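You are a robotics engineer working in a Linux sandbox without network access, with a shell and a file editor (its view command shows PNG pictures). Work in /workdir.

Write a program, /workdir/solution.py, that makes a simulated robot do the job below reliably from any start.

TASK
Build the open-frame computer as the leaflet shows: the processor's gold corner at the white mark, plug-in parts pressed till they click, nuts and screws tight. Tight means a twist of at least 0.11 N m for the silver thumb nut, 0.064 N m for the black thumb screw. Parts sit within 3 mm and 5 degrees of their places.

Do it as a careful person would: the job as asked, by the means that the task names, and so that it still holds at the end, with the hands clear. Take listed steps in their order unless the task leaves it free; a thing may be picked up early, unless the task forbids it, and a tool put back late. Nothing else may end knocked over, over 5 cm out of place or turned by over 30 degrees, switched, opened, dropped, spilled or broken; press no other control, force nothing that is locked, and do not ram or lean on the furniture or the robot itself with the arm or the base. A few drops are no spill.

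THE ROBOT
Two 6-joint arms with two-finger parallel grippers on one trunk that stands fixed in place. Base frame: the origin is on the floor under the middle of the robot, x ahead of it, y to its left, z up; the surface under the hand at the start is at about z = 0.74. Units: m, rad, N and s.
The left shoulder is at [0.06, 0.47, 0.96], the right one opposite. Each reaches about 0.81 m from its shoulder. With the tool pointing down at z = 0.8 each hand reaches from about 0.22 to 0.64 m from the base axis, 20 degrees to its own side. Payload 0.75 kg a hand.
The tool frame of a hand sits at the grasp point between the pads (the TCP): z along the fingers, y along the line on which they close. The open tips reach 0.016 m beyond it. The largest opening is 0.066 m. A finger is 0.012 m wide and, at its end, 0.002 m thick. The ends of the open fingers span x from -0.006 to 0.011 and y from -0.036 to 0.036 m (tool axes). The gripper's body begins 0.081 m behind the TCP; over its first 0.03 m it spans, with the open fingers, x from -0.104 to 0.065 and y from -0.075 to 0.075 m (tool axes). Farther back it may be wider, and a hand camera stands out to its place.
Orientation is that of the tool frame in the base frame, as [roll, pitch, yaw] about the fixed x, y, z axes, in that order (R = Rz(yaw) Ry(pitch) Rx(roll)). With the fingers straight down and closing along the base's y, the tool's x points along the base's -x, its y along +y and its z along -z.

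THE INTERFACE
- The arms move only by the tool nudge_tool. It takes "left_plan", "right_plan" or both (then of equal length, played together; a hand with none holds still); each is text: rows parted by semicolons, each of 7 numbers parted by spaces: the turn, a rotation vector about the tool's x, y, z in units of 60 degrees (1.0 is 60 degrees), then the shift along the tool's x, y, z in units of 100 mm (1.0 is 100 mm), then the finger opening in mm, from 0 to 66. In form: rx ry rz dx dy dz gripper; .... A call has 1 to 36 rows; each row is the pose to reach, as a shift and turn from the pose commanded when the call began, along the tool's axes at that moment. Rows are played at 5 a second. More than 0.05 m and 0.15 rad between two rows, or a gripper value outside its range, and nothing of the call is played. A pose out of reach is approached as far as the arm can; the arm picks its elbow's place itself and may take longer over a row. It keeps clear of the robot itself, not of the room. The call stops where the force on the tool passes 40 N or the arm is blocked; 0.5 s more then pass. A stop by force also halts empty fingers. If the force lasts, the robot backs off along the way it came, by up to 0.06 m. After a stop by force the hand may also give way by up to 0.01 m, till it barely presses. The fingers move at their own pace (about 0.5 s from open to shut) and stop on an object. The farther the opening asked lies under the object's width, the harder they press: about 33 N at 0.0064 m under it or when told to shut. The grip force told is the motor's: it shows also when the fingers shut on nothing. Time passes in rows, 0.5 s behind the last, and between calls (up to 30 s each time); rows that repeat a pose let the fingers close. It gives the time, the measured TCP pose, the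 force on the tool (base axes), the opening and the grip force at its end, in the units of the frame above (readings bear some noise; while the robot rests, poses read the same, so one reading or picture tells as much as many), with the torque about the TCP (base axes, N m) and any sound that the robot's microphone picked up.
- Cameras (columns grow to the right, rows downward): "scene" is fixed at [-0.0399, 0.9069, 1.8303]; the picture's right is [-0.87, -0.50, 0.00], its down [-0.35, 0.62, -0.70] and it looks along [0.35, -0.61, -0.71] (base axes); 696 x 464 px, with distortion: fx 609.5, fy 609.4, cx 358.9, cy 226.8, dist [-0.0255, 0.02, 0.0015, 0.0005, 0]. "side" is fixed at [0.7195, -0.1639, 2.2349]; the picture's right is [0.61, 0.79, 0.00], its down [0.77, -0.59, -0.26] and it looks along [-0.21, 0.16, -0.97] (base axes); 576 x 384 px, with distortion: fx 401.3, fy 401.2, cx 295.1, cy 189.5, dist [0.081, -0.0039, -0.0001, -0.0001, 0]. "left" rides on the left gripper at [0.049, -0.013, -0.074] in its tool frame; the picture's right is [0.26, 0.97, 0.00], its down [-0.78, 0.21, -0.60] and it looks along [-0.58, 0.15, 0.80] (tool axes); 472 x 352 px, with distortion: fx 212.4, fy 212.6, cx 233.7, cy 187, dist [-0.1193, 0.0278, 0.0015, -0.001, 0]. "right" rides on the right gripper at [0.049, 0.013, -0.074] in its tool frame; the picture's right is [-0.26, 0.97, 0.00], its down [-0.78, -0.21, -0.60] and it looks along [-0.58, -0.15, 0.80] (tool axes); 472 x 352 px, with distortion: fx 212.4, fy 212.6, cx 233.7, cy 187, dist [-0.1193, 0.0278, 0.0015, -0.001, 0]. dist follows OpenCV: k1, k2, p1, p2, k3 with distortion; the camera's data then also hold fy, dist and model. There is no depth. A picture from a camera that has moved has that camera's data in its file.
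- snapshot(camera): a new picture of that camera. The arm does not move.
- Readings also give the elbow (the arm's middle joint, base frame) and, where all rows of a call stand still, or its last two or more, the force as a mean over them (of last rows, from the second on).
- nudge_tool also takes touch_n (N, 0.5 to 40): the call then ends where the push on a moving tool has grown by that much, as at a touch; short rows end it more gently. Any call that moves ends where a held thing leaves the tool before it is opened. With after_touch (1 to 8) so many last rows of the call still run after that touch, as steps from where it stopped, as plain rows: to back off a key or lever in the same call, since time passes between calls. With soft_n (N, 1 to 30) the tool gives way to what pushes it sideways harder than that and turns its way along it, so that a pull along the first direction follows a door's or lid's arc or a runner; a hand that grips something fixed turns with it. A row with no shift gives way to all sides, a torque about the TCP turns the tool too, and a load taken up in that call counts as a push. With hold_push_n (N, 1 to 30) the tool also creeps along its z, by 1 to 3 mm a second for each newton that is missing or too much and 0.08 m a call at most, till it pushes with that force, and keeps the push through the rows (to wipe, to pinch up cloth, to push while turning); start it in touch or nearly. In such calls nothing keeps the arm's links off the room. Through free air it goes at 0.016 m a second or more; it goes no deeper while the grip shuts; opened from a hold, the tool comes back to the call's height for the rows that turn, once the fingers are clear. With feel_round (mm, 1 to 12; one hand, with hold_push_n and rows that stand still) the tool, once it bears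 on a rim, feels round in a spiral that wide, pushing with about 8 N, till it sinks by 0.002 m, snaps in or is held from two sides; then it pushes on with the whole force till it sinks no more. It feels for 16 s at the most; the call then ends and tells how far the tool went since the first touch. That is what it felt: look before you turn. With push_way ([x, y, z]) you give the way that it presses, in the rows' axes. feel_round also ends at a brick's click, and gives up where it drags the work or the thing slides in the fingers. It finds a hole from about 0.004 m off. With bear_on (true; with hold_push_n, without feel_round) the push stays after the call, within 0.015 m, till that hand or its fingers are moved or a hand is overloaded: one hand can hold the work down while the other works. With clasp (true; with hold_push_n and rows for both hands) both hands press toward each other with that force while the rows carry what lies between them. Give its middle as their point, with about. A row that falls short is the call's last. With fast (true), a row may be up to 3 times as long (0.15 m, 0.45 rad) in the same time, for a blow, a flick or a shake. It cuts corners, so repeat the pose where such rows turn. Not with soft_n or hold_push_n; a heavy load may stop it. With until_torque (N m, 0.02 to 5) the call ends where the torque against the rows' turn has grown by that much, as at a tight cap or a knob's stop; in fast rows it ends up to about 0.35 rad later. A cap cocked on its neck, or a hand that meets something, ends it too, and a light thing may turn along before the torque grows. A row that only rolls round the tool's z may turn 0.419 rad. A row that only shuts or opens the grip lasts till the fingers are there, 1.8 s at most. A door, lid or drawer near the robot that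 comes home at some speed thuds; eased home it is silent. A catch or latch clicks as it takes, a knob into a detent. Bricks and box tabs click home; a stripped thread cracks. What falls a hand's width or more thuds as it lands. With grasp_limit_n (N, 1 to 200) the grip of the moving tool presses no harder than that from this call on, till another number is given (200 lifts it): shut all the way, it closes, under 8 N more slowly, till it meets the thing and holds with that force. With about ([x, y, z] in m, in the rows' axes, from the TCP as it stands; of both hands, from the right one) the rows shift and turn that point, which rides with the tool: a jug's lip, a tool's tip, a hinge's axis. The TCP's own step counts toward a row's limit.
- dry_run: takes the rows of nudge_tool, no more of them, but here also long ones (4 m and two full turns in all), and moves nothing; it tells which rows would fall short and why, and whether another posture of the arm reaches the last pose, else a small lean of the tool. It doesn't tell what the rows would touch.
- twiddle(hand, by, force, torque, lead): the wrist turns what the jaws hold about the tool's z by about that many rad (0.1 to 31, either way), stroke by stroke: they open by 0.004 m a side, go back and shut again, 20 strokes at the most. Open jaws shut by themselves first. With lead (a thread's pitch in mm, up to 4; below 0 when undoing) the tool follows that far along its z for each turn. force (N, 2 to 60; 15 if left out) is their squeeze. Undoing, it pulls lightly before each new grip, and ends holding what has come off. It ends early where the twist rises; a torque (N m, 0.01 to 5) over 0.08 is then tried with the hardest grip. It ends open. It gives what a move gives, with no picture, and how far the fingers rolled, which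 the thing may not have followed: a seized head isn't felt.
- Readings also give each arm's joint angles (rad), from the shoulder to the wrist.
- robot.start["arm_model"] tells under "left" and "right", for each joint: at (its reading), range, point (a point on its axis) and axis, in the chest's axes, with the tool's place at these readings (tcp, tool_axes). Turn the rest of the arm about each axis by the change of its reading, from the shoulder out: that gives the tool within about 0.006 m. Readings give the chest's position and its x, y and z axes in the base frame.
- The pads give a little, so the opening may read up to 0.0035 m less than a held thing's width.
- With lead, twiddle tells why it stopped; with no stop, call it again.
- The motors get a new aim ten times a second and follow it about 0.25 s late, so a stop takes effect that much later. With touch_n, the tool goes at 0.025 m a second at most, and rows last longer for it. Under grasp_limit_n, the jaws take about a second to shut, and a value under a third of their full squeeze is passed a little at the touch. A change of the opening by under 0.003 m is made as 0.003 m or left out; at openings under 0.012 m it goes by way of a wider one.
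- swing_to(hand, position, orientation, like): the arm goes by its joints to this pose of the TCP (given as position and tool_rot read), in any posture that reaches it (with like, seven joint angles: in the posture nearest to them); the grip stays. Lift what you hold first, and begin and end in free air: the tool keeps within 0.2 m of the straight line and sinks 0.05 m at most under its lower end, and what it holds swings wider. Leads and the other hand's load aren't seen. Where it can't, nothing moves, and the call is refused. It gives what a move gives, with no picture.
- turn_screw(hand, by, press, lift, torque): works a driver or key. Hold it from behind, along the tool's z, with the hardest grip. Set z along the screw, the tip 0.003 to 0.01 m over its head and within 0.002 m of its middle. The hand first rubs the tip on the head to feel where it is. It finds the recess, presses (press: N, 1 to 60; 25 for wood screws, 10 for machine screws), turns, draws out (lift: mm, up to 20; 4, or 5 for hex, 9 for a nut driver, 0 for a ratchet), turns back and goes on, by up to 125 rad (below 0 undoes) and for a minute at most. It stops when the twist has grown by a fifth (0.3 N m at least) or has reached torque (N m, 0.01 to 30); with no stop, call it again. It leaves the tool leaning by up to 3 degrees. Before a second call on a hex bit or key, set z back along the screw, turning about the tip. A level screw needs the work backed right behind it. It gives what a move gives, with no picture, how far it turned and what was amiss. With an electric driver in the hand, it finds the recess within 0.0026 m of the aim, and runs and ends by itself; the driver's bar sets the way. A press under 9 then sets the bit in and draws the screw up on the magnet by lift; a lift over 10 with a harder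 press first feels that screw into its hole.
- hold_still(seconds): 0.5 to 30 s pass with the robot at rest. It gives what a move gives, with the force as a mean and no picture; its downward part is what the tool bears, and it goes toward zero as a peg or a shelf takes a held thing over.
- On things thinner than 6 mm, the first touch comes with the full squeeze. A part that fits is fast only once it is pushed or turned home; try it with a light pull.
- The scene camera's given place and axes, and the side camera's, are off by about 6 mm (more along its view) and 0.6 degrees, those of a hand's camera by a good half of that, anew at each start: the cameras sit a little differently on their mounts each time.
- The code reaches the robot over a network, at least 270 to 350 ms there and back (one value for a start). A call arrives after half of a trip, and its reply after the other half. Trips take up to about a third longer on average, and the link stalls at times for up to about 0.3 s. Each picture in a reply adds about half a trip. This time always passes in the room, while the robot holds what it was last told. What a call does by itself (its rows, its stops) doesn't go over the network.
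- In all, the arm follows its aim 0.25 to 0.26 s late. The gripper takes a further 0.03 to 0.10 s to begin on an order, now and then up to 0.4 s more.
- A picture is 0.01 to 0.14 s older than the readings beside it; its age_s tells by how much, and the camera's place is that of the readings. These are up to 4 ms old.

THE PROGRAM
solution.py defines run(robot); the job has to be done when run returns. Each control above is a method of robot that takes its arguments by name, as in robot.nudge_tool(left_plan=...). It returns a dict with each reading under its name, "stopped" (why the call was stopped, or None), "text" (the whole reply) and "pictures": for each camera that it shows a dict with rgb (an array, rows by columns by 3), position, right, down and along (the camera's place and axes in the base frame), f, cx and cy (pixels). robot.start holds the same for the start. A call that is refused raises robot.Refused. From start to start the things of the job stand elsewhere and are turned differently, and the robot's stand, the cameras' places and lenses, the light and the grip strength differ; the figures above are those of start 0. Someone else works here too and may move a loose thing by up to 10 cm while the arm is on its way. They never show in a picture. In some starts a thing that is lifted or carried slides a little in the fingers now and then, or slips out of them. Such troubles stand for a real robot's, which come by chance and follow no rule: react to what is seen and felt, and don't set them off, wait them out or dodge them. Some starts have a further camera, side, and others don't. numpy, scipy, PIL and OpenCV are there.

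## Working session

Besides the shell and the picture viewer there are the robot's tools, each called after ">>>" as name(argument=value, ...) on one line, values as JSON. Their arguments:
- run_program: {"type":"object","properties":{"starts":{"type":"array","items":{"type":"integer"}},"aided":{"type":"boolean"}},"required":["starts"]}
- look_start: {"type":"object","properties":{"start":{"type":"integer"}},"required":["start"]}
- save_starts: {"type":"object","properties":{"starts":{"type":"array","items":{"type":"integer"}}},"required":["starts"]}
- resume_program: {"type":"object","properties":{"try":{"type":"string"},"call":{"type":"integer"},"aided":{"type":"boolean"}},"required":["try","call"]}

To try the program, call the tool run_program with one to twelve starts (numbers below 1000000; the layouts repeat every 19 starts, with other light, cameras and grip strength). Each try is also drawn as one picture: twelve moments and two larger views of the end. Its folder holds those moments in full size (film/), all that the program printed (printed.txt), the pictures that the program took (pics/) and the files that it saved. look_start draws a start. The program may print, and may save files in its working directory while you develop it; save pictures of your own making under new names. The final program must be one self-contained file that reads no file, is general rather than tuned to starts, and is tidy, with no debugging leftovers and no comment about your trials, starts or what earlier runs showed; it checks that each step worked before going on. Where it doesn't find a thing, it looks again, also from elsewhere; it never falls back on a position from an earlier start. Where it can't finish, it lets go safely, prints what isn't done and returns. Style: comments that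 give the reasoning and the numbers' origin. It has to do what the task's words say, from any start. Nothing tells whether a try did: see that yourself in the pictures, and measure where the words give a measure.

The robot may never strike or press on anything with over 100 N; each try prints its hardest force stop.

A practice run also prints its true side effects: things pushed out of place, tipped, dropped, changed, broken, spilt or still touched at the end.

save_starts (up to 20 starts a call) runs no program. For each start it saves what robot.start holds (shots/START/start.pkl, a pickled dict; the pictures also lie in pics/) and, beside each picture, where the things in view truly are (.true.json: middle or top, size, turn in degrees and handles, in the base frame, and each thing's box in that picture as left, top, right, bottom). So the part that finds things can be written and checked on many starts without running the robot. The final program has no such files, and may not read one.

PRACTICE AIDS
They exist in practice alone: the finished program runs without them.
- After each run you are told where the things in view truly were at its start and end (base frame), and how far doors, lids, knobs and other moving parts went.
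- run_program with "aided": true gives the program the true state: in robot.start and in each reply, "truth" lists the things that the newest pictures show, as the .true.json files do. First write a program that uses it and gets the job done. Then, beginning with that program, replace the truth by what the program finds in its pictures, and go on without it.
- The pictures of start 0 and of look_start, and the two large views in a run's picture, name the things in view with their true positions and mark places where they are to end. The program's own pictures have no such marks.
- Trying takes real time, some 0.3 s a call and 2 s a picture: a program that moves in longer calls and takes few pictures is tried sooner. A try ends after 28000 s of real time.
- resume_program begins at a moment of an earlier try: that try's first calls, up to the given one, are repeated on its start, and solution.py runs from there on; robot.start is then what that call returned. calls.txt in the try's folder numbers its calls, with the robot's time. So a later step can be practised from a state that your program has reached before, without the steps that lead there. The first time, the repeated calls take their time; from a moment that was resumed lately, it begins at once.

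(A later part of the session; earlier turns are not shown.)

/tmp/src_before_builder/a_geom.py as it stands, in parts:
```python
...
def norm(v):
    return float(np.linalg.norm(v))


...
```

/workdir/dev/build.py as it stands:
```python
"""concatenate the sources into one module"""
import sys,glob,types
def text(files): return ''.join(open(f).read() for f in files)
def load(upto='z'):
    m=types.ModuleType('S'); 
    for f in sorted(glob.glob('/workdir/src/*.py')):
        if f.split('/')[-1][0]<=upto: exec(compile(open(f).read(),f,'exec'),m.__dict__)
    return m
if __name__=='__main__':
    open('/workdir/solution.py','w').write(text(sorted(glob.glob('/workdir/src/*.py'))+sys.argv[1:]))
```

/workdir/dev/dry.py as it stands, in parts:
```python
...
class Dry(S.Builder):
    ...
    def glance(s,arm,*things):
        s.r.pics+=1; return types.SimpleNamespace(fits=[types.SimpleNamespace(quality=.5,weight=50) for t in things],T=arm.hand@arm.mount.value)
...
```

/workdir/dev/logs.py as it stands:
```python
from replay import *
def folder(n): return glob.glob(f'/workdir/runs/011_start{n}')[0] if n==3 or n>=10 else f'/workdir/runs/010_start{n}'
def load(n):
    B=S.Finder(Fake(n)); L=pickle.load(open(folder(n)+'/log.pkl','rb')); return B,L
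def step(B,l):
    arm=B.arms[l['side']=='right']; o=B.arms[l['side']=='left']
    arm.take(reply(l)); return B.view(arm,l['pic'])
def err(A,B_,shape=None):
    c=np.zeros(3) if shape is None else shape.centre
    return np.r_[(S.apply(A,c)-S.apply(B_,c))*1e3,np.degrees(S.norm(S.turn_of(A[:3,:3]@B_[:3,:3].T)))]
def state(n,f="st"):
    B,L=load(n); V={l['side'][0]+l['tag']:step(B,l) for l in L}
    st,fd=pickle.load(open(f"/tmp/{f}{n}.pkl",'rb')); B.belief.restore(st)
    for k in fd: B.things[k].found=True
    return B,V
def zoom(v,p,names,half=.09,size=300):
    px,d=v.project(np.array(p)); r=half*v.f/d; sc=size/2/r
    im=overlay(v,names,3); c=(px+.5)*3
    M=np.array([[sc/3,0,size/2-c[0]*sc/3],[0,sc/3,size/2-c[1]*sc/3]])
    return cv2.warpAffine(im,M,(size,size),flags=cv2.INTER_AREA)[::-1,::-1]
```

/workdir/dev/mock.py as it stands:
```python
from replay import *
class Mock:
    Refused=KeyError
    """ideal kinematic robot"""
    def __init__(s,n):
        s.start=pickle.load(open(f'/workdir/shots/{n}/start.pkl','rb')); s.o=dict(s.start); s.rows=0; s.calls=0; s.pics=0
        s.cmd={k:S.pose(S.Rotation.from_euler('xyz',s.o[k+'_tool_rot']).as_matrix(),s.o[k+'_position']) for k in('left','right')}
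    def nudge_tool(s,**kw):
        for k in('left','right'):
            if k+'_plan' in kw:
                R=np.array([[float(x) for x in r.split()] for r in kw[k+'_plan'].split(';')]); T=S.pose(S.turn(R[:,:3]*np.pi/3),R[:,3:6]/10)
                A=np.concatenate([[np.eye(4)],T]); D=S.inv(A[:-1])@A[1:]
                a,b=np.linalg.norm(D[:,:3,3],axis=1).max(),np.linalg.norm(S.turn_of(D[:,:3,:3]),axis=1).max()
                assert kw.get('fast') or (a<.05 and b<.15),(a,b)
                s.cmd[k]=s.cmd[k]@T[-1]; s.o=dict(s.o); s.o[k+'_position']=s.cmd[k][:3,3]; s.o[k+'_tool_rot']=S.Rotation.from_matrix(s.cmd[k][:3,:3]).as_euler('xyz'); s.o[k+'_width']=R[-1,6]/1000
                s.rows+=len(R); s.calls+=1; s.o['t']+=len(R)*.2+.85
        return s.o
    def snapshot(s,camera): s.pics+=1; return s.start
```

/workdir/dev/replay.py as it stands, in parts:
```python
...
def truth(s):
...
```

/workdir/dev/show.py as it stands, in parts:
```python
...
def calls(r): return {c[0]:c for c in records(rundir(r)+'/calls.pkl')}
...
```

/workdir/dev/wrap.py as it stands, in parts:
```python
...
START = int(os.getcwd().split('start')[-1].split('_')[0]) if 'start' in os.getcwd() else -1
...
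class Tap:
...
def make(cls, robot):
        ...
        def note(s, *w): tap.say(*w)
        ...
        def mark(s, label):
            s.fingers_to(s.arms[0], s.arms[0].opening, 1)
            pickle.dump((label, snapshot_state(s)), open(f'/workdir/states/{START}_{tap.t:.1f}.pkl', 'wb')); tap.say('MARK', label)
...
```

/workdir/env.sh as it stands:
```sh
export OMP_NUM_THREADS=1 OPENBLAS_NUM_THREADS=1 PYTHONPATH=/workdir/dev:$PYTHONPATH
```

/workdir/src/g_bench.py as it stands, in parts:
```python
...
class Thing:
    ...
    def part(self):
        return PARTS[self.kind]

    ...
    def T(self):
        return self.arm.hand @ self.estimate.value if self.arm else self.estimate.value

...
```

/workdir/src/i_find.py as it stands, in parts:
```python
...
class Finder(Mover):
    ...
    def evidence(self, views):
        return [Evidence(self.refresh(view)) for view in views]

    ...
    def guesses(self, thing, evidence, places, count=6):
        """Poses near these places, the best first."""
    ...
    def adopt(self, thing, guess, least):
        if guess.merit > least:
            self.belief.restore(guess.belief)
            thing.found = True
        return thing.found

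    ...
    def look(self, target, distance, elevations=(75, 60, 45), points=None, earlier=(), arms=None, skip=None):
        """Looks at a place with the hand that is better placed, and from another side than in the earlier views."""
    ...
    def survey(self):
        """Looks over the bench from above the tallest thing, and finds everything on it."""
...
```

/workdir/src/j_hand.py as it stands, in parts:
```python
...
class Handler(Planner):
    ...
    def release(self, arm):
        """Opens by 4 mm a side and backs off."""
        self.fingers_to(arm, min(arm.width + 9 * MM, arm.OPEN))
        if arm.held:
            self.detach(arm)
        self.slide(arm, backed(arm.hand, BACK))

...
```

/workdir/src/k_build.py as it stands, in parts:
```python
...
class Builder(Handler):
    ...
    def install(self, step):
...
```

```bash
cd /workdir; . ./env.sh; (python3 dev/dry.py 1,2,3,4,5,6,7,8,9 cooler,fan,graphics > /tmp/d1.txt 2>&1 &  python3 dev/dry.py 10,11,12,13,14,15,16,17,18 cooler,fan,graphics > /tmp/d2.txt 2>&1; wait); cat /tmp/d1.txt /tmp/d2.txt | grep -v "^sim" | grep -v "cpu [0-4]\." | sed 's/  */ /g' | cut -c1-150
```

```text
== layout 1
 0 LEG cooler left 12.09 False [ 0.08 -0.01 -1. ] [ 0. -0. -1.] [0.5 0.42 0.86] [ 0. 0. -1.] False
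 27 LEG cooler left 7.92 False [ 0.06 0.38 -0.92] [ 0.35 0.86 -0.38] [0.55 0.39 0.79] [0. 1. 0.] True
 59 LEG cooler left 2.21 True [-0.12 -0.25 -0.96] [ 0. -0.97 -0.26] [ 0.36 -0.11 0.77] [0. 0. 1.] True
 cpu 7.9 cooler
 103 LEG fan left 1.31 True [ 0.02 -0.5 -0.87] [ 0. -0.5 -0.87] [ 0.32 -0.11 0.83] [0. 0. 1.] True
 160 LEG graphics card right 5.64 False [-0.06 -0.04 -1. ] [-0.04 0.05 -1. ] [ 0.56 -0.39 0.82] [ 0. -1. 0.] False
 189 LEG graphics card right 1.1 True [ 0.71 0.57 -0.41] [-0. 0.38 -0.92] [ 0.45 -0.12 0.76] [0. 0. 1.] True
 cpu 5.0 graphics card
== layout 2
 0 LEG cooler left 1.0 True [-0.01 -0.38 -0.92] [ 0. -0.38 -0.92] [ 0.37 -0.06 0.77] [0. 0. 1.] True
 TROUBLE fan no way to take the fan to its place
 33 LEG graphics card right 7.1 False [-0.07 -0.02 -1. ] [-0.06 -0.02 -1. ] [ 0.25 -0.07 0.82] [ 0. -1. 0.] False
 80 LEG graphics card right 1.3 True [-0.23 0.82 -0.52] [-0. 0.5 -0.87] [ 0.46 -0.07 0.76] [0. 0. 1.] True
 cpu 6.0 graphics card
== layout 3
 0 LEG cooler left 19.9 False [ 0.07 0.08 -0.99] [-0. -0. -1.] [0.62 0.34 0.86] [ 0. 0. -1.] False
 28 LEG cooler left 14.0 False [ 0.01 -0.37 -0.93] [ 0.29 -0.88 -0.38] [0.62 0.4 0.79] [0. 1. 0.] True
 61 LEG cooler left 9.38 False [ 0.01 -0.11 -0.99] [-0.11 0.07 -0.99] [0.69 0.47 0.79] [0. 1. 0.] True
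 97 LEG cooler left 1.68 True [ 0.3 -0.21 -0.93] [ 0. -0.92 -0.38] [0.35 0.04 0.77] [0. 0. 1.] True
 cpu 15.3 cooler
 133 LEG fan left 0.42 True [ 0.01 -0.12 -0.99] [ 0. -0.13 -0.99] [0.32 0.04 0.83] [0. 0. 1.] True
 196 LEG graphics card right 8.72 False [ 0.25 0.1 -0.96] [ 0.06 0.03 -1. ] [ 0.51 -0.49 0.82] [ 0. -1. 0.] False
 229 LEG graphics card right 1.55 True [ 0.34 -0.79 -0.51] [-0. 0.5 -0.86] [0.44 0.03 0.76] [0. 0. 1.] True
== layout 4
 0 LEG cooler left 16.46 False [ 0.06 -0.09 -0.99] [-0. 0. -1.] [0.41 0.52 0.86] [ 0. 0. -1.] False
 28 LEG cooler left 12.09 False [-0.39 -0.09 -0.92] [ 0.42 0.82 -0.38] [0.6 0.47 0.79] [0. 1. 0.] True
 63 LEG cooler left 6.91 False [-0.03 -0.01 -1. ] [-0. -0. -1.] [0.48 0.58 0.79] [0. 1. 0.] True
 100 LEG cooler left 1.67 True [ 0.02 0.25 -0.97] [-0.01 -0.97 -0.26] [ 0.35 -0.01 0.77] [0. 0. 1.] True
 cpu 10.7 cooler
 133 LEG fan left 0.56 True [-0. -0.25 -0.97] [-0. -0.26 -0.97] [ 0.32 -0.01 0.83] [0. 0. 1.] True
 193 LEG graphics card right 5.93 False [ 0.04 0.09 -1. ] [-0.05 0.04 -1. ] [ 0.55 -0.25 0.82] [ 0. -1. 0.] False
 225 LEG graphics card right 1.33 True [ 0.62 0.67 -0.41] [ 0. 0.38 -0.92] [ 0.44 -0.02 0.76] [0. 0. 1.] True
== layout 5
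 0 LEG cooler left 11.07 False [ 0.11 0.83 -0.54] [-0.39 0.84 -0.38] [0.3 0.41 0.79] [0. 1. 0.] True
 30 LEG cooler left 2.54 True [ 0.11 -0.25 -0.96] [-0. -0.97 -0.26] [ 0.35 -0.11 0.77] [0. 0. 1.] True
 73 LEG fan left 1.3 True [-0.03 -0.5 -0.87] [-0. -0.5 -0.87] [ 0.32 -0.11 0.83] [0. 0. 1.] True
 130 LEG graphics card right 11.36 False [ 0.43 -0.26 -0.86] [ 0.02 0.06 -1. ] [ 0.71 -0.48 0.82] [ 0. -1. 0.] False
 168 LEG graphics card right 1.55 True [ 0.87 -0.27 -0.41] [ 0. 0.38 -0.92] [ 0.44 -0.12 0.76] [0. 0. 1.] True
== layout 6
 0 LEG cooler left 0.65 True [-0.02 -0.26 -0.97] [-0. -0.26 -0.97] [ 0.36 -0.01 0.77] [0. 0. 1.] True
 35 LEG fan left 1.65 True [-0.01 -0.15 -0.99] [ 0. -0.13 -0.99] [ 0.32 -0.01 0.83] [0. 0. 1.] True
 92 LEG graphics card right 7.24 False [-0.08 -0.02 -1. ] [ 0.05 0.04 -1. ] [ 0.54 -0.55 0.82] [ 0. -1. 0.] False
 122 LEG graphics card right 1.34 True [ 0.52 -0.68 -0.52] [ 0. 0.5 -0.87] [ 0.45 -0.02 0.76] [0. 0. 1.] True
 cpu 5.1 graphics card
== layout 7
 0 LEG cooler left 16.74 False [ 0.09 -0.26 -0.96] [ 0. -0. -1.] [0.55 0.52 0.86] [ 0. 0. -1.] False
 32 LEG cooler left 11.49 False [ 0.09 0.36 -0.93] [ 0.13 0.91 -0.38] [0.57 0.46 0.79] [0. 1. 0.] True
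 64 LEG cooler left 5.78 False [-0.02 -0.02 -1. ] [-0. -0. -1.] [0.58 0.58 0.79] [0. 1. 0.] True
 104 LEG cooler left 1.45 True [ 0.19 0.84 -0.51] [ 0. -0.5 -0.87] [ 0.35 -0.01 0.77] [0. 0. 1.] True
 cpu 9.6 cooler
 140 LEG fan left 0.58 True [ 0.02 -0.25 -0.97] [ 0. -0.26 -0.97] [ 0.31 -0.01 0.83] [0. 0. 1.] True
 199 LEG graphics card right 8.01 False [ 0.26 -0.29 -0.92] [ 0.7 0.71 -0. ] [ 0.69 -0.29 0.82] [ 0. -1. 0.] True
 231 LEG graphics card right 1.44 True [ 0.63 0.65 -0.42] [-0. 0.38 -0.92] [ 0.44 -0.02 0.76] [0. 0. 1.] True
== layout 8
 0 LEG cooler left 0.78 True [-0.01 -0.26 -0.97] [ 0. -0.26 -0.97] [ 0.35 -0.01 0.77] [0. 0. 1.] True
 36 LEG fan left 0.63 True [ 0.24 -0.03 -0.97] [ 0. -0.26 -0.97] [ 0.31 -0.01 0.83] [0. 0. 1.] True
 95 LEG graphics card right 6.13 False [-0.09 -0.03 -1. ] [ 0.06 0.03 -1. ] [ 0.47 -0.54 0.82] [ 0. -1. 0.] False
 127 LEG graphics card right 1.22 True [ 0.36 -0.78 -0.51] [-0. 0.5 -0.87] [ 0.44 -0.02 0.76] [0. 0. 1.] True
== layout 9
 0 LEG cooler left 9.54 False [ 0.15 -0.88 -0.45] [ 0.11 0.86 -0.5 ] [0.59 0.38 0.79] [0. 1. 0.] True
 35 LEG cooler left 2.1 True [-0.06 -0.27 -0.96] [ 0.01 -0.97 -0.26] [ 0.35 -0.01 0.77] [0. 0. 1.] True
 cpu 6.0 cooler
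 80 LEG fan left 0.55 True [-0. -0.25 -0.97] [ 0. -0.26 -0.97] [ 0.32 -0.01 0.83] [0. 0. 1.] True
 TROUBLE graphics card no way to take the graphics card to its place
== layout 10
 0 LEG cooler left 0.59 True [-0.01 -0.26 -0.97] [ 0. -0.26 -0.97] [ 0.35 -0.01 0.77] [0. 0. 1.] True
 TROUBLE fan no way to take the fan to its place
 36 LEG graphics card right 0.93 True [ 0. 0.38 -0.93] [-0. 0.38 -0.92] [ 0.44 -0.02 0.76] [0. 0. 1.] True
== layout 11
 0 LEG cooler left 17.07 False [ 0.06 -0.05 -1. ] [ 0. 0. -1.] [0.44 0.52 0.86] [ 0. 0. -1.] False
 28 LEG cooler left 8.92 False [-0.51 0.11 -0.86] [ 0.32 0.8 -0.5 ] [0.58 0.41 0.79] [0. 1. 0.] True
 59 LEG cooler left 2.57 True [-0.12 -0.25 -0.96] [ 0. -0.97 -0.26] [ 0.35 -0.01 0.77] [0. 0. 1.] True
 cpu 7.9 cooler
 105 LEG fan left 0.56 True [-0.01 -0.24 -0.97] [ 0. -0.26 -0.97] [ 0.31 -0.01 0.83] [0. 0. 1.] True
 167 LEG graphics card right 0.88 True [ 0. 0.25 -0.97] [-0. 0.26 -0.97] [ 0.44 -0.02 0.76] [0. 0. 1.] True
== layout 12
 0 LEG cooler left 14.35 False [ 0.04 -0.27 -0.96] [ 0. 0. -1.] [0.5 0.52 0.86] [ 0. 0. -1.] False
 31 LEG cooler left 11.23 False [-0.18 0.35 -0.92] [ 0.32 0.87 -0.38] [0.54 0.46 0.79] [0. 1. 0.] True
 62 LEG cooler left 5.87 False [-0.02 -0.01 -1. ] [ 0. -0. -1.] [0.43 0.58 0.79] [0. 1. 0.] True
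 101 LEG cooler left 1.59 True [-0.09 0.37 -0.92] [-0. -0.92 -0.38] [ 0.35 -0.02 0.77] [-0. 0. 1.] True
 cpu 8.1 cooler
 135 LEG fan left 0.58 True [ 0.02 -0.24 -0.97] [-0. -0.26 -0.97] [ 0.32 -0.02 0.83] [-0. 0. 1.] True
 198 LEG graphics card right 8.01 False [ 0.05 0.73 -0.68] [-0.04 0.05 -1. ] [ 0.54 -0.28 0.82] [ 0. -1. 0.] False
 234 LEG graphics card right 1.55 True [ 0.71 0.57 -0.41] [ 0. 0.38 -0.92] [ 0.44 -0.02 0.76] [-0. 0. 1.] True
== layout 13
 0 LEG cooler left 17.66 False [ 0.73 -0.54 -0.42] [ 0.4 -0.77 -0.5 ] [0.58 0.4 0.79] [ 0. -1. 0.] True
 31 LEG cooler left 11.36 False [-0.03 0.02 -1. ] [-0. 0. -1.] [0.66 0.45 0.79] [ 0. -1. 0.] True
 68 LEG cooler left 5.9 False [ 0.27 -0.24 -0.93] [ 0.06 0.92 -0.38] [0.29 0.52 0.74] [0. 0. 1.] True
 96 LEG cooler left 0.87 True [-0.01 -0.15 -0.99] [ 0. -0.13 -0.99] [ 0.35 -0.01 0.77] [0. 0. 1.] True
 cpu 11.4 cooler
 133 LEG fan left 0.57 True [ 0.02 -0.25 -0.97] [-0. -0.26 -0.97] [ 0.31 -0.01 0.83] [0. 0. 1.] True
 TROUBLE graphics card no way to take the graphics card to its place
== layout 14
 0 LEG cooler left 19.7 False [ 0.07 -0.11 -0.99] [-0. -0. -1.] [0.62 0.43 0.86] [ 0. 0. -1.] False
 27 LEG cooler left 23.77 False [ 0.1 -0.48 -0.87] [ 0.29 -0.41 -0.87] [0.6 0.06 0.86] [ 0. 0. -1.] True
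 58 LEG cooler left 16.14 False [ 0.26 -0.39 -0.89] [ 0.02 -0.87 -0.5 ] [0.61 0.38 0.79] [0. 1. 0.] True
 88 LEG cooler left 7.45 False [-0.02 0.02 -1. ] [-0. 0. -1.] [0.61 0.26 0.79] [0. 1. 0.] True
 127 LEG cooler left 1.58 True [ 0.09 -0.86 -0.51] [-0. -0.5 -0.87] [0.36 0.04 0.77] [0. 0. 1.] True
 cpu 23.0 cooler
 163 LEG fan left 0.41 True [-0.02 -0.12 -0.99] [-0. -0.13 -0.99] [0.32 0.04 0.83] [0. 0. 1.] True
 224 LEG graphics card right 8.35 False [-0.07 0.12 -0.99] [-0.04 0.05 -1. ] [ 0.57 -0.41 0.82] [ 0. -1. 0.] False
 255 LEG graphics card right 1.67 True [ 0.7 0.49 -0.52] [ 0. 0.5 -0.87] [0.45 0.03 0.76] [0. 0. 1.] True
== layout 15
 0 LEG cooler left 14.63 False [ 0.21 -0.37 -0.9 ] [ 0. 0. -1.] [0.26 0.17 0.86] [ 0. 0. -1.] False
 36 LEG cooler left 7.34 False [-0.32 0.24 -0.92] [-0.46 -0.8 -0.38] [0.29 0.19 0.79] [0. 1. 0.] True
 67 LEG cooler left 1.84 True [ 0.13 0.25 -0.96] [-0.01 -0.97 -0.26] [0.4 0.04 0.77] [0. 0. 1.] True
 cpu 10.8 cooler
 107 LEG fan left 0.48 True [ 0. -0.26 -0.97] [-0. -0.26 -0.97] [0.37 0.04 0.83] [0. 0. 1.] True
 169 LEG graphics card right 7.68 False [-0.02 -0.01 -1. ] [ 0.06 0.02 -1. ] [ 0.53 -0.54 0.82] [ 0. -1. 0.] False
 199 LEG graphics card right 2.15 True [ 0.26 -0.74 -0.62] [ 0. 0.61 -0.79] [0.49 0.03 0.76] [0. 0. 1.] True
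== layout 16
 0 LEG cooler left 18.49 False [ 0.21 0.06 -0.98] [ 0. 0. -1.] [0.47 0.53 0.86] [ 0. 0. -1.] False
 30 LEG cooler left 13.61 False [-0.34 0.21 -0.92] [ 0.85 -0.35 -0.38] [0.57 0.46 0.79] [0. 1. 0.] True
 61 LEG cooler left 7.68 False [ 0.07 -0.04 -1. ] [-0.13 0.02 -0.99] [0.59 0.48 0.79] [0. 1. 0.] True
 98 LEG cooler left 1.85 True [ 0.23 -0.04 -0.97] [ 0.01 -0.97 -0.26] [ 0.35 -0.01 0.77] [0. 0. 1.] True
 cpu 18.2 cooler
 132 LEG fan left 0.57 True [ 0.03 -0.25 -0.97] [ 0. -0.26 -0.97] [ 0.32 -0.01 0.83] [0. 0. 1.] True
 190 LEG graphics card right 9.38 False [ 0.18 0.22 -0.96] [ 0.05 0.04 -1. ] [ 0.54 -0.53 0.82] [ 0. -1. 0.] False
 221 LEG graphics card right 1.29 True [ 0.45 -0.73 -0.52] [-0.01 0.5 -0.87] [ 0.45 -0.02 0.76] [0. 0. 1.] True
== layout 17
 0 LEG cooler left 17.8 False [ 0.07 -0.08 -0.99] [-0. -0. -1.] [0.61 0.44 0.86] [ 0. 0. -1.] False
 28 LEG cooler left 9.76 False [ 0.21 -0.44 -0.87] [ 0.43 0.75 -0.5 ] [0.56 0.22 0.79] [0. 1. 0.] True
 58 LEG cooler left 2.72 True [-0.15 -0.23 -0.96] [-0. -0.97 -0.26] [0.31 0.04 0.77] [0. 0. 1.] True
 cpu 7.3 cooler
 102 LEG fan left 0.42 True [ 0.02 -0.12 -0.99] [ 0. -0.13 -0.99] [0.27 0.04 0.83] [0. 0. 1.] True
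 165 LEG graphics card right 0.97 True [ 0. 0.38 -0.92] [ 0. 0.38 -0.92] [0.4 0.03 0.76] [0. 0. 1.] True
== layout 18
 0 LEG cooler left 16.58 False [ 0.02 -0.01 -1. ] [-0. -0. -1.] [0.56 0.36 0.86] [ 0. 0. -1.] False
 29 LEG cooler left 11.96 False [ 0.08 -0.36 -0.93] [ 0.74 0.55 -0.38] [0.57 0.44 0.79] [0. 1. 0.] True
 59 LEG cooler left 6.78 False [-0.04 -0.01 -1. ] [-0. -0. -1.] [0.65 0.54 0.79] [0. 1. 0.] True
 96 LEG cooler left 1.65 True [ 0.26 0.26 -0.93] [ 0. -0.92 -0.38] [0.31 0.04 0.77] [0. 0. 1.] True
 cpu 10.5 cooler
 131 LEG fan left 0.41 True [-0.01 -0.12 -0.99] [ 0. -0.13 -0.99] [0.27 0.04 0.83] [0. 0. 1.] True
 192 LEG graphics card right 0.96 True [ 0. 0.38 -0.93] [ 0. 0.38 -0.92] [0.4 0.03 0.76] [0. 0. 1.] True
```

```bash
cd /workdir; . ./env.sh; cat > /tmp/t2.py <<'E'
from show import *
C=calls('16_10')
for n,c in C.items():
    if c[3].get('truth'):
        for t in c[3]['truth']:
            if 'nut' in t['name'] or 'screw' in t['name'] or 'cooler' in t['name']: print(n,t)
        if n>30: break
E
python3 /tmp/t2.py | tail -8; python3 - <<'E'
import json,glob
for n in range(19):
    th={}
    for f in sorted(glob.glob(f'/workdir/shots/{n}/pics/*.true.json')):
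        for t in json.load(open(f))['things']:
            if 'thumb' in t['name']: th[(t['name'][-5:],tuple(t['centre']))]=t
    print(n,' | '.join(f"{k[0]} {k[1][0]:.2f} {k[1][1]:.2f} {(k[1][2]-.74)*1e3:.0f} t{t['tilt']:.0f}" for k,t in sorted(th.items())))
E
```

```text
30 {'name': 'black thumb screw', 'centre': [0.297, -0.33, 0.759], 'size': [0.014, 0.014, 0.023], 'yaw': -90.0, 'tilt': 0, 'foot_top_z': [0.748, 0.771]}
30 {'name': 'black thumb screw', 'centre': [0.27, -0.363, 0.753], 'size': [0.014, 0.014, 0.023], 'yaw': 65.0, 'tilt': 90, 'foot_top_z': [0.745, 0.761]}
31 {'name': 'cooler fan', 'centre': [0.6, 0.421, 0.786], 'size': [0.092, 0.025, 0.092], 'yaw': 121.0, 'tilt': 0, 'foot_top_z': [0.74, 0.832]}
31 {'name': 'silver thumb nut', 'centre': [0.309, -0.215, 0.753], 'size': [0.018, 0.017, 0.014], 'yaw': -172.0, 'tilt': 0, 'foot_top_z': [0.746, 0.76]}
31 {'name': 'silver thumb nut', 'centre': [0.25, -0.281, 0.749], 'size': [0.018, 0.017, 0.014], 'yaw': -86.0, 'tilt': 90, 'foot_top_z': [0.736, 0.761]}
31 {'name': 'tower cooler', 'centre': [0.512, 0.37, 0.807], 'size': [0.099, 0.073, 0.122], 'yaw': -90.0, 'tilt': 0, 'foot_top_z': [0.746, 0.868]}
31 {'name': 'black thumb screw', 'centre': [0.297, -0.33, 0.759], 'size': [0.014, 0.014, 0.023], 'yaw': -90.0, 'tilt': 0, 'foot_top_z': [0.748, 0.771]}
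31 {'name': 'black thumb screw', 'centre': [0.27, -0.363, 0.753], 'size': [0.014, 0.014, 0.023], 'yaw': 65.0, 'tilt': 90, 'foot_top_z': [0.745, 0.761]}
0 b nut 0.29 -0.18 9 t48 | b nut 0.30 -0.23 13 t0 | screw 0.26 -0.36 13 t90 | screw 0.31 -0.41 13 t90
1 b nut 0.27 -0.36 13 t0 | b nut 0.32 -0.31 13 t0 | screw 0.27 -0.48 13 t90 | screw 0.30 -0.43 19 t0
2 b nut 0.29 -0.24 13 t0 | b nut 0.29 -0.32 13 t0 | screw 0.26 -0.41 7 t90 | screw 0.27 -0.37 13 t90
3 b nut 0.27 -0.16 13 t0 | b nut 0.30 -0.21 13 t0 | screw 0.30 -0.33 19 t0 | screw 0.31 -0.25 13 t90
4 b nut 0.25 -0.29 8 t14 | b nut 0.27 -0.21 13 t0 | screw 0.22 -0.32 7 t90 | screw 0.25 -0.40 7 t90
5 b nut 0.28 -0.28 9 t90 | b nut 0.31 -0.37 13 t0 | screw 0.25 -0.43 7 t90 | screw 0.28 -0.48 13 t90
6 b nut 0.27 -0.19 13 t0 | b nut 0.31 -0.27 13 t0 | screw 0.27 -0.34 13 t90 | screw 0.30 -0.30 13 t90
7 b nut 0.25 -0.27 9 t90 | b nut 0.29 -0.21 13 t0 | screw 0.26 -0.40 13 t90 | screw 0.27 -0.31 13 t90
8 b nut 0.25 -0.24 9 t90 | b nut 0.28 -0.29 13 t0 | screw 0.26 -0.34 13 t90 | screw 0.26 -0.41 13 t90
9 b nut 0.24 -0.20 9 t90 | b nut 0.29 -0.28 13 t0 | screw 0.27 -0.33 13 t90 | screw 0.33 -0.40 13 t90
10 b nut 0.25 -0.28 9 t90 | b nut 0.31 -0.21 13 t0 | screw 0.27 -0.36 13 t90 | screw 0.30 -0.33 19 t0
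11 b nut 0.27 -0.24 13 t0 | b nut 0.30 -0.28 13 t0 | screw 0.23 -0.32 7 t90 | screw 0.26 -0.39 13 t90
12 b nut 0.27 -0.27 13 t0 | b nut 0.30 -0.23 13 t0 | screw 0.27 -0.36 13 t90 | screw 0.30 -0.33 19 t0
13 b nut 0.25 -0.26 7 t0 | b nut 0.29 -0.21 13 t0 | screw 0.26 -0.30 13 t90 | screw 0.34 -0.40 13 t90
14 b nut 0.26 -0.24 13 t0 | b nut 0.28 -0.19 13 t0 | screw 0.28 -0.32 13 t90 | screw 0.30 -0.28 19 t0
15 b nut 0.30 -0.13 7 t0 | b nut 0.34 -0.21 13 t0 | screw 0.30 -0.25 7 t90 | screw 0.37 -0.36 13 t90
16 b nut 0.28 -0.22 13 t0 | b nut 0.29 -0.27 13 t0 | screw 0.29 -0.41 13 t90 | screw 0.30 -0.30 13 t90
17 b nut 0.20 -0.24 8 t18 | b nut 0.26 -0.20 13 t0 | screw 0.23 -0.29 13 t90 | screw 0.23 -0.36 13 t90
18 b nut 0.24 -0.12 9 t90 | b nut 0.24 -0.18 13 t0 | screw 0.22 -0.30 13 t90 | screw 0.22 -0.26 13 t90
```

```bash
cd /workdir; . ./env.sh; cat > dev/x5.py <<'E'
def small_truth(B, kind):
    ts = [t for f in glob.glob(f'/workdir/shots/{START % 19}/pics/*.true.json') for t in json.load(open(f))['things'] if 'thumb ' + kind in t['name']]
    ts = list({tuple(t['centre']): t for t in ts}.values())
    new = [(tt, t) for k, v in B.tap.truth.items() if 'thumb ' + kind in k for tt, t in v]
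    if new:
        last = max(tt for tt, t in new); now = [t for tt, t in new if tt == last]
        if len(now) == 2: ts = now
        else:
            B.known = getattr(B, 'known', {}); old = B.known.get(kind, ts)
            k = int(np.argmin([norm(np.array(o['centre']) - now[0]['centre']) for o in old])); ts = [now[0], old[1 - k]]
        B.known = {**getattr(B, 'known', {}), kind: ts}
    return sorted((t for t in ts if abs(t['centre'][1] - B.things['frame'].T[1, 3]) > .13 and t['centre'][2] < .78), key=lambda t: (t['tilt'], t['centre'][1]))
def tell(B, word):
    for k, v in B.tap.truth.items():
        if word in k:
            for tt, t in v[-2:]:
                if tt == v[-1][0]: B.note('   truth', k, tt, t['centre'], t['yaw'], t['tilt'], t['foot_top_z'])
class X5(Builder):
    def find(B, th):
        if not th.part.round: return super().find(th)
        vs = []
        for k in range(3):
            c = np.array(small_truth(B, th.kind)[0]['centre']); vs.append(B.look(c, 0.125, earlier=vs, elevations=(75, 60, 45) if k else (80, 70)))
        t = small_truth(B, th.kind)[0]; c = np.array(t['centre'])
        g = B.guesses(th, B.evidence(vs), [c[:2]]); B.note('small', [x.merit for x in g], g[0].T[:3, 3], g[0].T[2, :3], g[0].T[:3, 2], c, t['yaw'], t['tilt']); B.adopt(th, g[0], -1)
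    def confirm(B, th, view):
        try: super().confirm(th, view)
        except Trouble:
            if not th.part.round: raise
    def pick(B, th, leg):
        try: super().pick(th, leg)
        finally: tell(B, th.kind.split()[-1] if 'card' not in th.kind else th.kind)
    def set_down(B, th, leg):
        try: super().set_down(th, leg)
        finally: tell(B, th.kind.split()[-1] if 'card' not in th.kind else th.kind); B.mark('down ' + th.name)
    def report(B, word, step):
        super().report(word, step)
        if word in ('seen', 'twiddled', 'DONE'): tell(B, step.name.rstrip(' 12'))
JOBS = {4: 'socket nut', 7: 'socket nut', 0: 'graphics screw', 10: 'graphics screw', 1: 'processor socket cooler fan', 16: 'processor socket cooler fan'}
def run(robot):
    B = make(X5, robot); t0 = time.time()
    if not B.label: B.survey(); B.mark('surveyed')
    for step in STEPS:
        if not any(w in step.name for w in JOBS[START % 19].split()): continue
        try: B.install(step)
        except Exception:
            B.note(traceback.format_exc()[-500:])
            for a in B.arms:
                if a.held:
                    B.glance(a); th = a.held
                    if a.width > .001 and th.part.mass > .05: return
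                    B.release(a); th.found = False
        B.mark(step.name); B.note('real', time.time() - t0)
E
python3 dev/build.py dev/wrap.py dev/x5.py; python3 -c "import solution"
```

```text
(no output)
```

>>> run_program(starts=[4,7,0,10,1,16], aided=true)

```text
start 4: the program ran to its end; ended at 610 s after 156 calls; force stops 0; side effects: none; picture: runs/017_start4/film.png
truly, at the start (base frame, m): processor middle [0.297, 0.375, 0.756], turned -90.0 degrees; red socket frame middle [0.362, -0.255, 0.757], turned -90.0 degrees; cooler fan middle [0.422, 0.37, 0.792], turned -90.0 degrees; silver thumb nut middle [0.267, -0.209, 0.753], turned -107.0 degrees; silver thumb nut middle [0.253, -0.286, 0.748], turned -5.0 degrees; gold heat shield middle [0.357, 0.375, 0.752], turned -90.0 degrees; memory module middle [0.362, 0.28, 0.765], turned -90.0 degrees; memory module middle [0.362, 0.232, 0.765], turned -90.0 degrees; tower cooler middle [0.554, 0.398, 0.781], turned -105.0 degrees; sound card middle [0.439, -0.328, 0.8], turned -90.0 degrees; graphics card middle [0.594, -0.293, 0.763], turned -134.0 degrees; black thumb screw middle [0.222, -0.322, 0.747], turned 136.0 degrees; black thumb screw middle [0.248, -0.4, 0.747], turned 149.0 degrees; purple system disk middle [0.512, 0.245, 0.796], turned -90.0 degrees; open computer frame middle [0.407, 0.01, 0.801], turned -90.0 degrees; card holder middle [0.412, -0.3, 0.761], turned -90.0 degrees
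truly, at the end (base frame, m): processor middle [0.297, 0.375, 0.756], turned -90.0 degrees; red socket frame middle [0.367, -0.241, 0.757], turned -84.0 degrees; cooler fan middle [0.422, 0.37, 0.792], turned -90.0 degrees; silver thumb nut middle [0.355, -0.057, 0.781], turned 39.0 degrees; silver thumb nut middle [0.354, 0.031, 0.781], turned 126.0 degrees; gold heat shield middle [0.357, 0.375, 0.752], turned -90.0 degrees; memory module middle [0.362, 0.28, 0.765], turned -90.0 degrees; memory module middle [0.362, 0.232, 0.765], turned -90.0 degrees; tower cooler middle [0.554, 0.398, 0.781], turned -105.0 degrees; sound card middle [0.439, -0.328, 0.8], turned -90.0 degrees; graphics card middle [0.594, -0.293, 0.763], turned -134.0 degrees; black thumb screw middle [0.222, -0.322, 0.747], turned 136.0 degrees; black thumb screw middle [0.248, -0.4, 0.747], turned 149.0 degrees; purple system disk middle [0.512, 0.245, 0.796], turned -90.0 degrees; open computer frame middle [0.406, 0.01, 0.801], turned -90.0 degrees; memory holder middle [0.412, 0.32, 0.754], turned -90.0 degrees

start 7: the program ran to its end; ended at 541 s after 175 calls; force stops 0; side effects: none; picture: runs/017_start7/film.png
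truly, at the start (base frame, m): processor middle [0.279, 0.37, 0.756], turned -86.0 degrees; red socket frame middle [0.362, -0.255, 0.757], turned -90.0 degrees; cooler fan middle [0.404, 0.373, 0.792], turned -86.0 degrees; silver thumb nut middle [0.292, -0.215, 0.753], turned -90.0 degrees; silver thumb nut middle [0.251, -0.272, 0.749], turned -92.0 degrees; gold heat shield middle [0.339, 0.374, 0.752], turned -86.0 degrees; memory module middle [0.35, 0.279, 0.765], turned -86.0 degrees; memory module middle [0.353, 0.231, 0.765], turned -86.0 degrees; tower cooler middle [0.58, 0.405, 0.78], turned -147.0 degrees; sound card middle [0.44, -0.328, 0.8], turned -90.0 degrees; graphics card middle [0.563, -0.226, 0.789], turned 43.0 degrees; black thumb screw middle [0.27, -0.312, 0.753], turned 58.0 degrees; black thumb screw middle [0.264, -0.398, 0.753], turned 3.0 degrees; purple system disk middle [0.502, 0.254, 0.796], turned -86.0 degrees; card holder middle [0.412, -0.3, 0.761], turned -90.0 degrees; open computer frame middle [0.407, 0.01, 0.801], turned -90.0 degrees
truly, at the end (base frame, m): processor middle [0.279, 0.37, 0.756], turned -86.0 degrees; red socket frame middle [0.354, -0.013, 0.767], turned 90.0 degrees; cooler fan middle [0.404, 0.373, 0.792], turned -86.0 degrees; silver thumb nut middle [0.355, -0.056, 0.781], turned 149.0 degrees; silver thumb nut middle [0.355, 0.031, 0.777], turned -144.0 degrees; gold heat shield middle [0.339, 0.374, 0.752], turned -86.0 degrees; memory module middle [0.35, 0.279, 0.765], turned -86.0 degrees; memory module middle [0.353, 0.231, 0.765], turned -86.0 degrees; tower cooler middle [0.58, 0.405, 0.78], turned -147.0 degrees; sound card middle [0.439, -0.328, 0.8], turned -90.0 degrees; graphics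 card middle [0.563, -0.226, 0.789], turned 43.0 degrees; black thumb screw middle [0.27, -0.312, 0.753], turned 65.0 degrees; black thumb screw middle [0.264, -0.398, 0.753], turned 3.0 degrees; purple system disk middle [0.502, 0.254, 0.796], turned -86.0 degrees; open computer frame middle [0.407, 0.01, 0.801], turned -90.0 degrees; memory holder middle [0.397, 0.322, 0.754], turned -86.0 degrees

start 0: the program ran to its end; ended at 180 s after 57 calls; force stops 0; side effects: none; picture: runs/017_start0/film.png
truly, at the start (base frame, m): processor middle [0.284, 0.387, 0.756], turned -90.0 degrees; red socket frame middle [0.362, -0.255, 0.757], turned -90.0 degrees; cooler fan middle [0.409, 0.383, 0.792], turned -90.0 degrees; silver thumb nut middle [0.289, -0.178, 0.749], turned -22.0 degrees; silver thumb nut middle [0.303, -0.228, 0.753], turned 112.0 degrees; gold heat shield middle [0.344, 0.387, 0.752], turned -90.0 degrees; memory module middle [0.349, 0.292, 0.765], turned -90.0 degrees; memory module middle [0.35, 0.244, 0.765], turned -90.0 degrees; tower cooler middle [0.71, 0.345, 0.776], turned 101.0 degrees; sound card middle [0.439, -0.328, 0.8], turned -90.0 degrees; graphics card middle [0.606, -0.264, 0.762], turned -96.0 degrees; black thumb screw middle [0.263, -0.358, 0.753], turned 54.0 degrees; black thumb screw middle [0.312, -0.406, 0.753], turned 115.0 degrees; purple system disk middle [0.499, 0.258, 0.796], turned -90.0 degrees; open computer frame middle [0.407, 0.01, 0.801], turned -90.0 degrees; card holder middle [0.412, -0.3, 0.761], turned -90.0 degrees
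truly, at the end (base frame, m): processor middle [0.284, 0.387, 0.756], turned -90.0 degrees; red socket frame middle [0.351, -0.249, 0.757], turned -93.0 degrees; cooler fan middle [0.409, 0.383, 0.792], turned -90.0 degrees; silver thumb nut middle [0.287, -0.168, 0.749], turned -2.0 degrees; silver thumb nut middle [0.292, -0.219, 0.753], turned 109.0 degrees; gold heat shield middle [0.344, 0.387, 0.752], turned -90.0 degrees; memory module middle [0.349, 0.292, 0.765], turned -90.0 degrees; memory module middle [0.35, 0.244, 0.765], turned -90.0 degrees; tower cooler middle [0.71, 0.345, 0.776], turned 101.0 degrees; sound card middle [0.424, -0.326, 0.8], turned -92.0 degrees; graphics card middle [0.595, -0.267, 0.761], turned -99.0 degrees; black thumb screw middle [0.247, -0.347, 0.753], turned 53.0 degrees; black thumb screw middle [0.306, -0.395, 0.753], turned -39.0 degrees; purple system disk middle [0.499, 0.258, 0.796], turned -90.0 degrees; card holder middle [0.398, -0.296, 0.761], turned -93.0 degrees; green lead middle [0.644, 0.52, 0.743]

start 10: the program ran to its end; ended at 369 s after 125 calls; force stops 0; side effects: none; picture: runs/017_start10/film.png
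truly, at the start (base frame, m): processor middle [0.297, 0.375, 0.756], turned -90.0 degrees; red socket frame middle [0.362, -0.255, 0.757], turned -90.0 degrees; cooler fan middle [0.6, 0.421, 0.786], turned 121.0 degrees; silver thumb nut middle [0.309, -0.215, 0.753], turned -172.0 degrees; silver thumb nut middle [0.25, -0.281, 0.749], turned -86.0 degrees; gold heat shield middle [0.357, 0.375, 0.752], turned -90.0 degrees; memory module middle [0.362, 0.28, 0.765], turned -90.0 degrees; memory module middle [0.362, 0.232, 0.765], turned -90.0 degrees; tower cooler middle [0.512, 0.37, 0.807], turned -90.0 degrees; sound card middle [0.439, -0.328, 0.8], turned -90.0 degrees; graphics card middle [0.517, -0.299, 0.8], turned -90.0 degrees; black thumb screw middle [0.297, -0.33, 0.759], turned -90.0 degrees; black thumb screw middle [0.27, -0.363, 0.753], turned 65.0 degrees; purple system disk middle [0.512, 0.245, 0.796], turned -90.0 degrees; open computer frame middle [0.407, 0.01, 0.801], turned -90.0 degrees; card holder middle [0.412, -0.3, 0.761], turned -90.0 degrees
truly, at the end (base frame, m): processor middle [0.297, 0.375, 0.756], turned -90.0 degrees; red socket frame middle [0.361, -0.255, 0.757], turned -90.0 degrees; cooler fan middle [0.6, 0.421, 0.786], turned 121.0 degrees; silver thumb nut middle [0.308, -0.215, 0.753], turned -172.0 degrees; silver thumb nut middle [0.25, -0.281, 0.749], turned -86.0 degrees; gold heat shield middle [0.357, 0.375, 0.752], turned -90.0 degrees; memory module middle [0.362, 0.28, 0.765], turned -90.0 degrees; memory module middle [0.362, 0.232, 0.765], turned -90.0 degrees; tower cooler middle [0.512, 0.37, 0.807], turned -90.0 degrees; sound card middle [0.438, -0.328, 0.8], turned -90.0 degrees; graphics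 card middle [0.46, -0.042, 0.812], turned -90.0 degrees; black thumb screw middle [0.453, -0.129, 0.872], turned 104.0 degrees; black thumb screw middle [0.269, -0.364, 0.753], turned 73.0 degrees; purple system disk middle [0.512, 0.245, 0.796], turned -90.0 degrees; card holder middle [0.411, -0.3, 0.761], turned -90.0 degrees; blue jack plug middle [0.517, -0.573, 0.747], turned 94.0 degrees

start 1: the program ran to its end; ended at 471 s after 197 calls; force stops 1, the hardest at 40 N; side effects: rig fan is still touched; picture: runs/017_start1/film.png
truly, at the start (base frame, m): processor middle [0.3, 0.277, 0.756], turned -88.0 degrees; red socket frame middle [0.372, -0.366, 0.757], turned -95.0 degrees; cooler fan middle [0.425, 0.277, 0.792], turned -88.0 degrees; silver thumb nut middle [0.32, -0.307, 0.753], turned 43.0 degrees; silver thumb nut middle [0.273, -0.358, 0.753], turned -89.0 degrees; gold heat shield middle [0.36, 0.279, 0.752], turned -88.0 degrees; memory module middle [0.368, 0.184, 0.765], turned -88.0 degrees; memory module middle [0.37, 0.137, 0.765], turned -88.0 degrees; tower cooler middle [0.601, 0.292, 0.776], turned 79.0 degrees; sound card middle [0.443, -0.445, 0.8], turned -95.0 degrees; graphics card middle [0.508, -0.294, 0.778], turned 173.0 degrees; black thumb screw middle [0.301, -0.435, 0.759], turned -95.0 degrees; black thumb screw middle [0.27, -0.479, 0.753], turned 62.0 degrees; purple system disk middle [0.52, 0.155, 0.796], turned -88.0 degrees; open computer frame middle [0.407, -0.09, 0.801], turned -90.0 degrees; memory holder middle [0.417, 0.226, 0.754], turned -88.0 degrees
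truly, at the end (base frame, m): processor middle [0.355, -0.112, 0.763], turned -90.0 degrees; red socket frame middle [0.355, -0.112, 0.767], turned -90.0 degrees; cooler fan middle [0.324, -0.124, 0.934], turned -89.0 degrees; silver thumb nut middle [0.32, -0.307, 0.753], turned 43.0 degrees; silver thumb nut middle [0.273, -0.358, 0.753], turned -89.0 degrees; gold heat shield middle [0.36, 0.279, 0.752], turned -88.0 degrees; memory module middle [0.368, 0.184, 0.765], turned -88.0 degrees; memory module middle [0.37, 0.137, 0.765], turned -88.0 degrees; tower cooler middle [0.34, -0.112, 0.827], turned -90.0 degrees; sound card middle [0.443, -0.445, 0.8], turned -95.0 degrees; graphics card middle [0.508, -0.294, 0.778], turned 173.0 degrees; black thumb screw middle [0.301, -0.435, 0.759], turned -95.0 degrees; black thumb screw middle [0.27, -0.479, 0.753], turned 62.0 degrees; purple system disk middle [0.52, 0.155, 0.796], turned -88.0 degrees; open computer frame middle [0.407, -0.089, 0.801], turned -90.0 degrees; card holder middle [0.418, -0.415, 0.761], turned -95.0 degrees

start 16: the program ran to its end; ended at 241 s after 92 calls; force stops 0; side effects: none; picture: runs/017_start16/film.png
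truly, at the start (base frame, m): processor middle [0.295, 0.362, 0.756], turned -84.0 degrees; red socket frame middle [0.362, -0.255, 0.757], turned -90.0 degrees; cooler fan middle [0.42, 0.37, 0.792], turned -84.0 degrees; silver thumb nut middle [0.276, -0.216, 0.753], turned -143.0 degrees; silver thumb nut middle [0.292, -0.265, 0.753], turned -90.0 degrees; gold heat shield middle [0.354, 0.368, 0.752], turned -84.0 degrees; memory module middle [0.369, 0.274, 0.765], turned -84.0 degrees; memory module middle [0.374, 0.227, 0.765], turned -84.0 degrees; tower cooler middle [0.6, 0.35, 0.778], turned -90.0 degrees; sound card middle [0.439, -0.328, 0.8], turned -90.0 degrees; graphics card middle [0.57, -0.302, 0.764], turned 134.0 degrees; black thumb screw middle [0.297, -0.3, 0.753], turned 50.0 degrees; black thumb screw middle [0.291, -0.406, 0.753], turned 79.0 degrees; purple system disk middle [0.522, 0.255, 0.796], turned -84.0 degrees; card holder middle [0.412, -0.3, 0.761], turned -90.0 degrees; open computer frame middle [0.407, 0.01, 0.801], turned -90.0 degrees
truly, at the end (base frame, m): processor middle [0.355, -0.012, 0.763], turned -90.0 degrees; red socket frame middle [0.354, -0.013, 0.767], turned 89.0 degrees; cooler fan middle [0.42, 0.37, 0.792], turned -84.0 degrees; silver thumb nut middle [0.276, -0.216, 0.753], turned -143.0 degrees; silver thumb nut middle [0.292, -0.265, 0.753], turned -90.0 degrees; gold heat shield middle [0.354, 0.368, 0.752], turned -84.0 degrees; memory module middle [0.369, 0.274, 0.765], turned -84.0 degrees; memory module middle [0.374, 0.227, 0.765], turned -84.0 degrees; tower cooler middle [0.599, 0.35, 0.778], turned -91.0 degrees; sound card middle [0.439, -0.328, 0.8], turned -90.0 degrees; graphics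 card middle [0.57, -0.302, 0.764], turned 134.0 degrees; black thumb screw middle [0.297, -0.3, 0.753], turned 50.0 degrees; purple system disk middle [0.522, 0.255, 0.796], turned -84.0 degrees; open computer frame middle [0.407, 0.01, 0.801], turned -90.0 degrees; green lead middle [0.644, 0.52, 0.743]; green jack plug middle [0.517, 0.498, 0.747], turned -101.0 degrees
```

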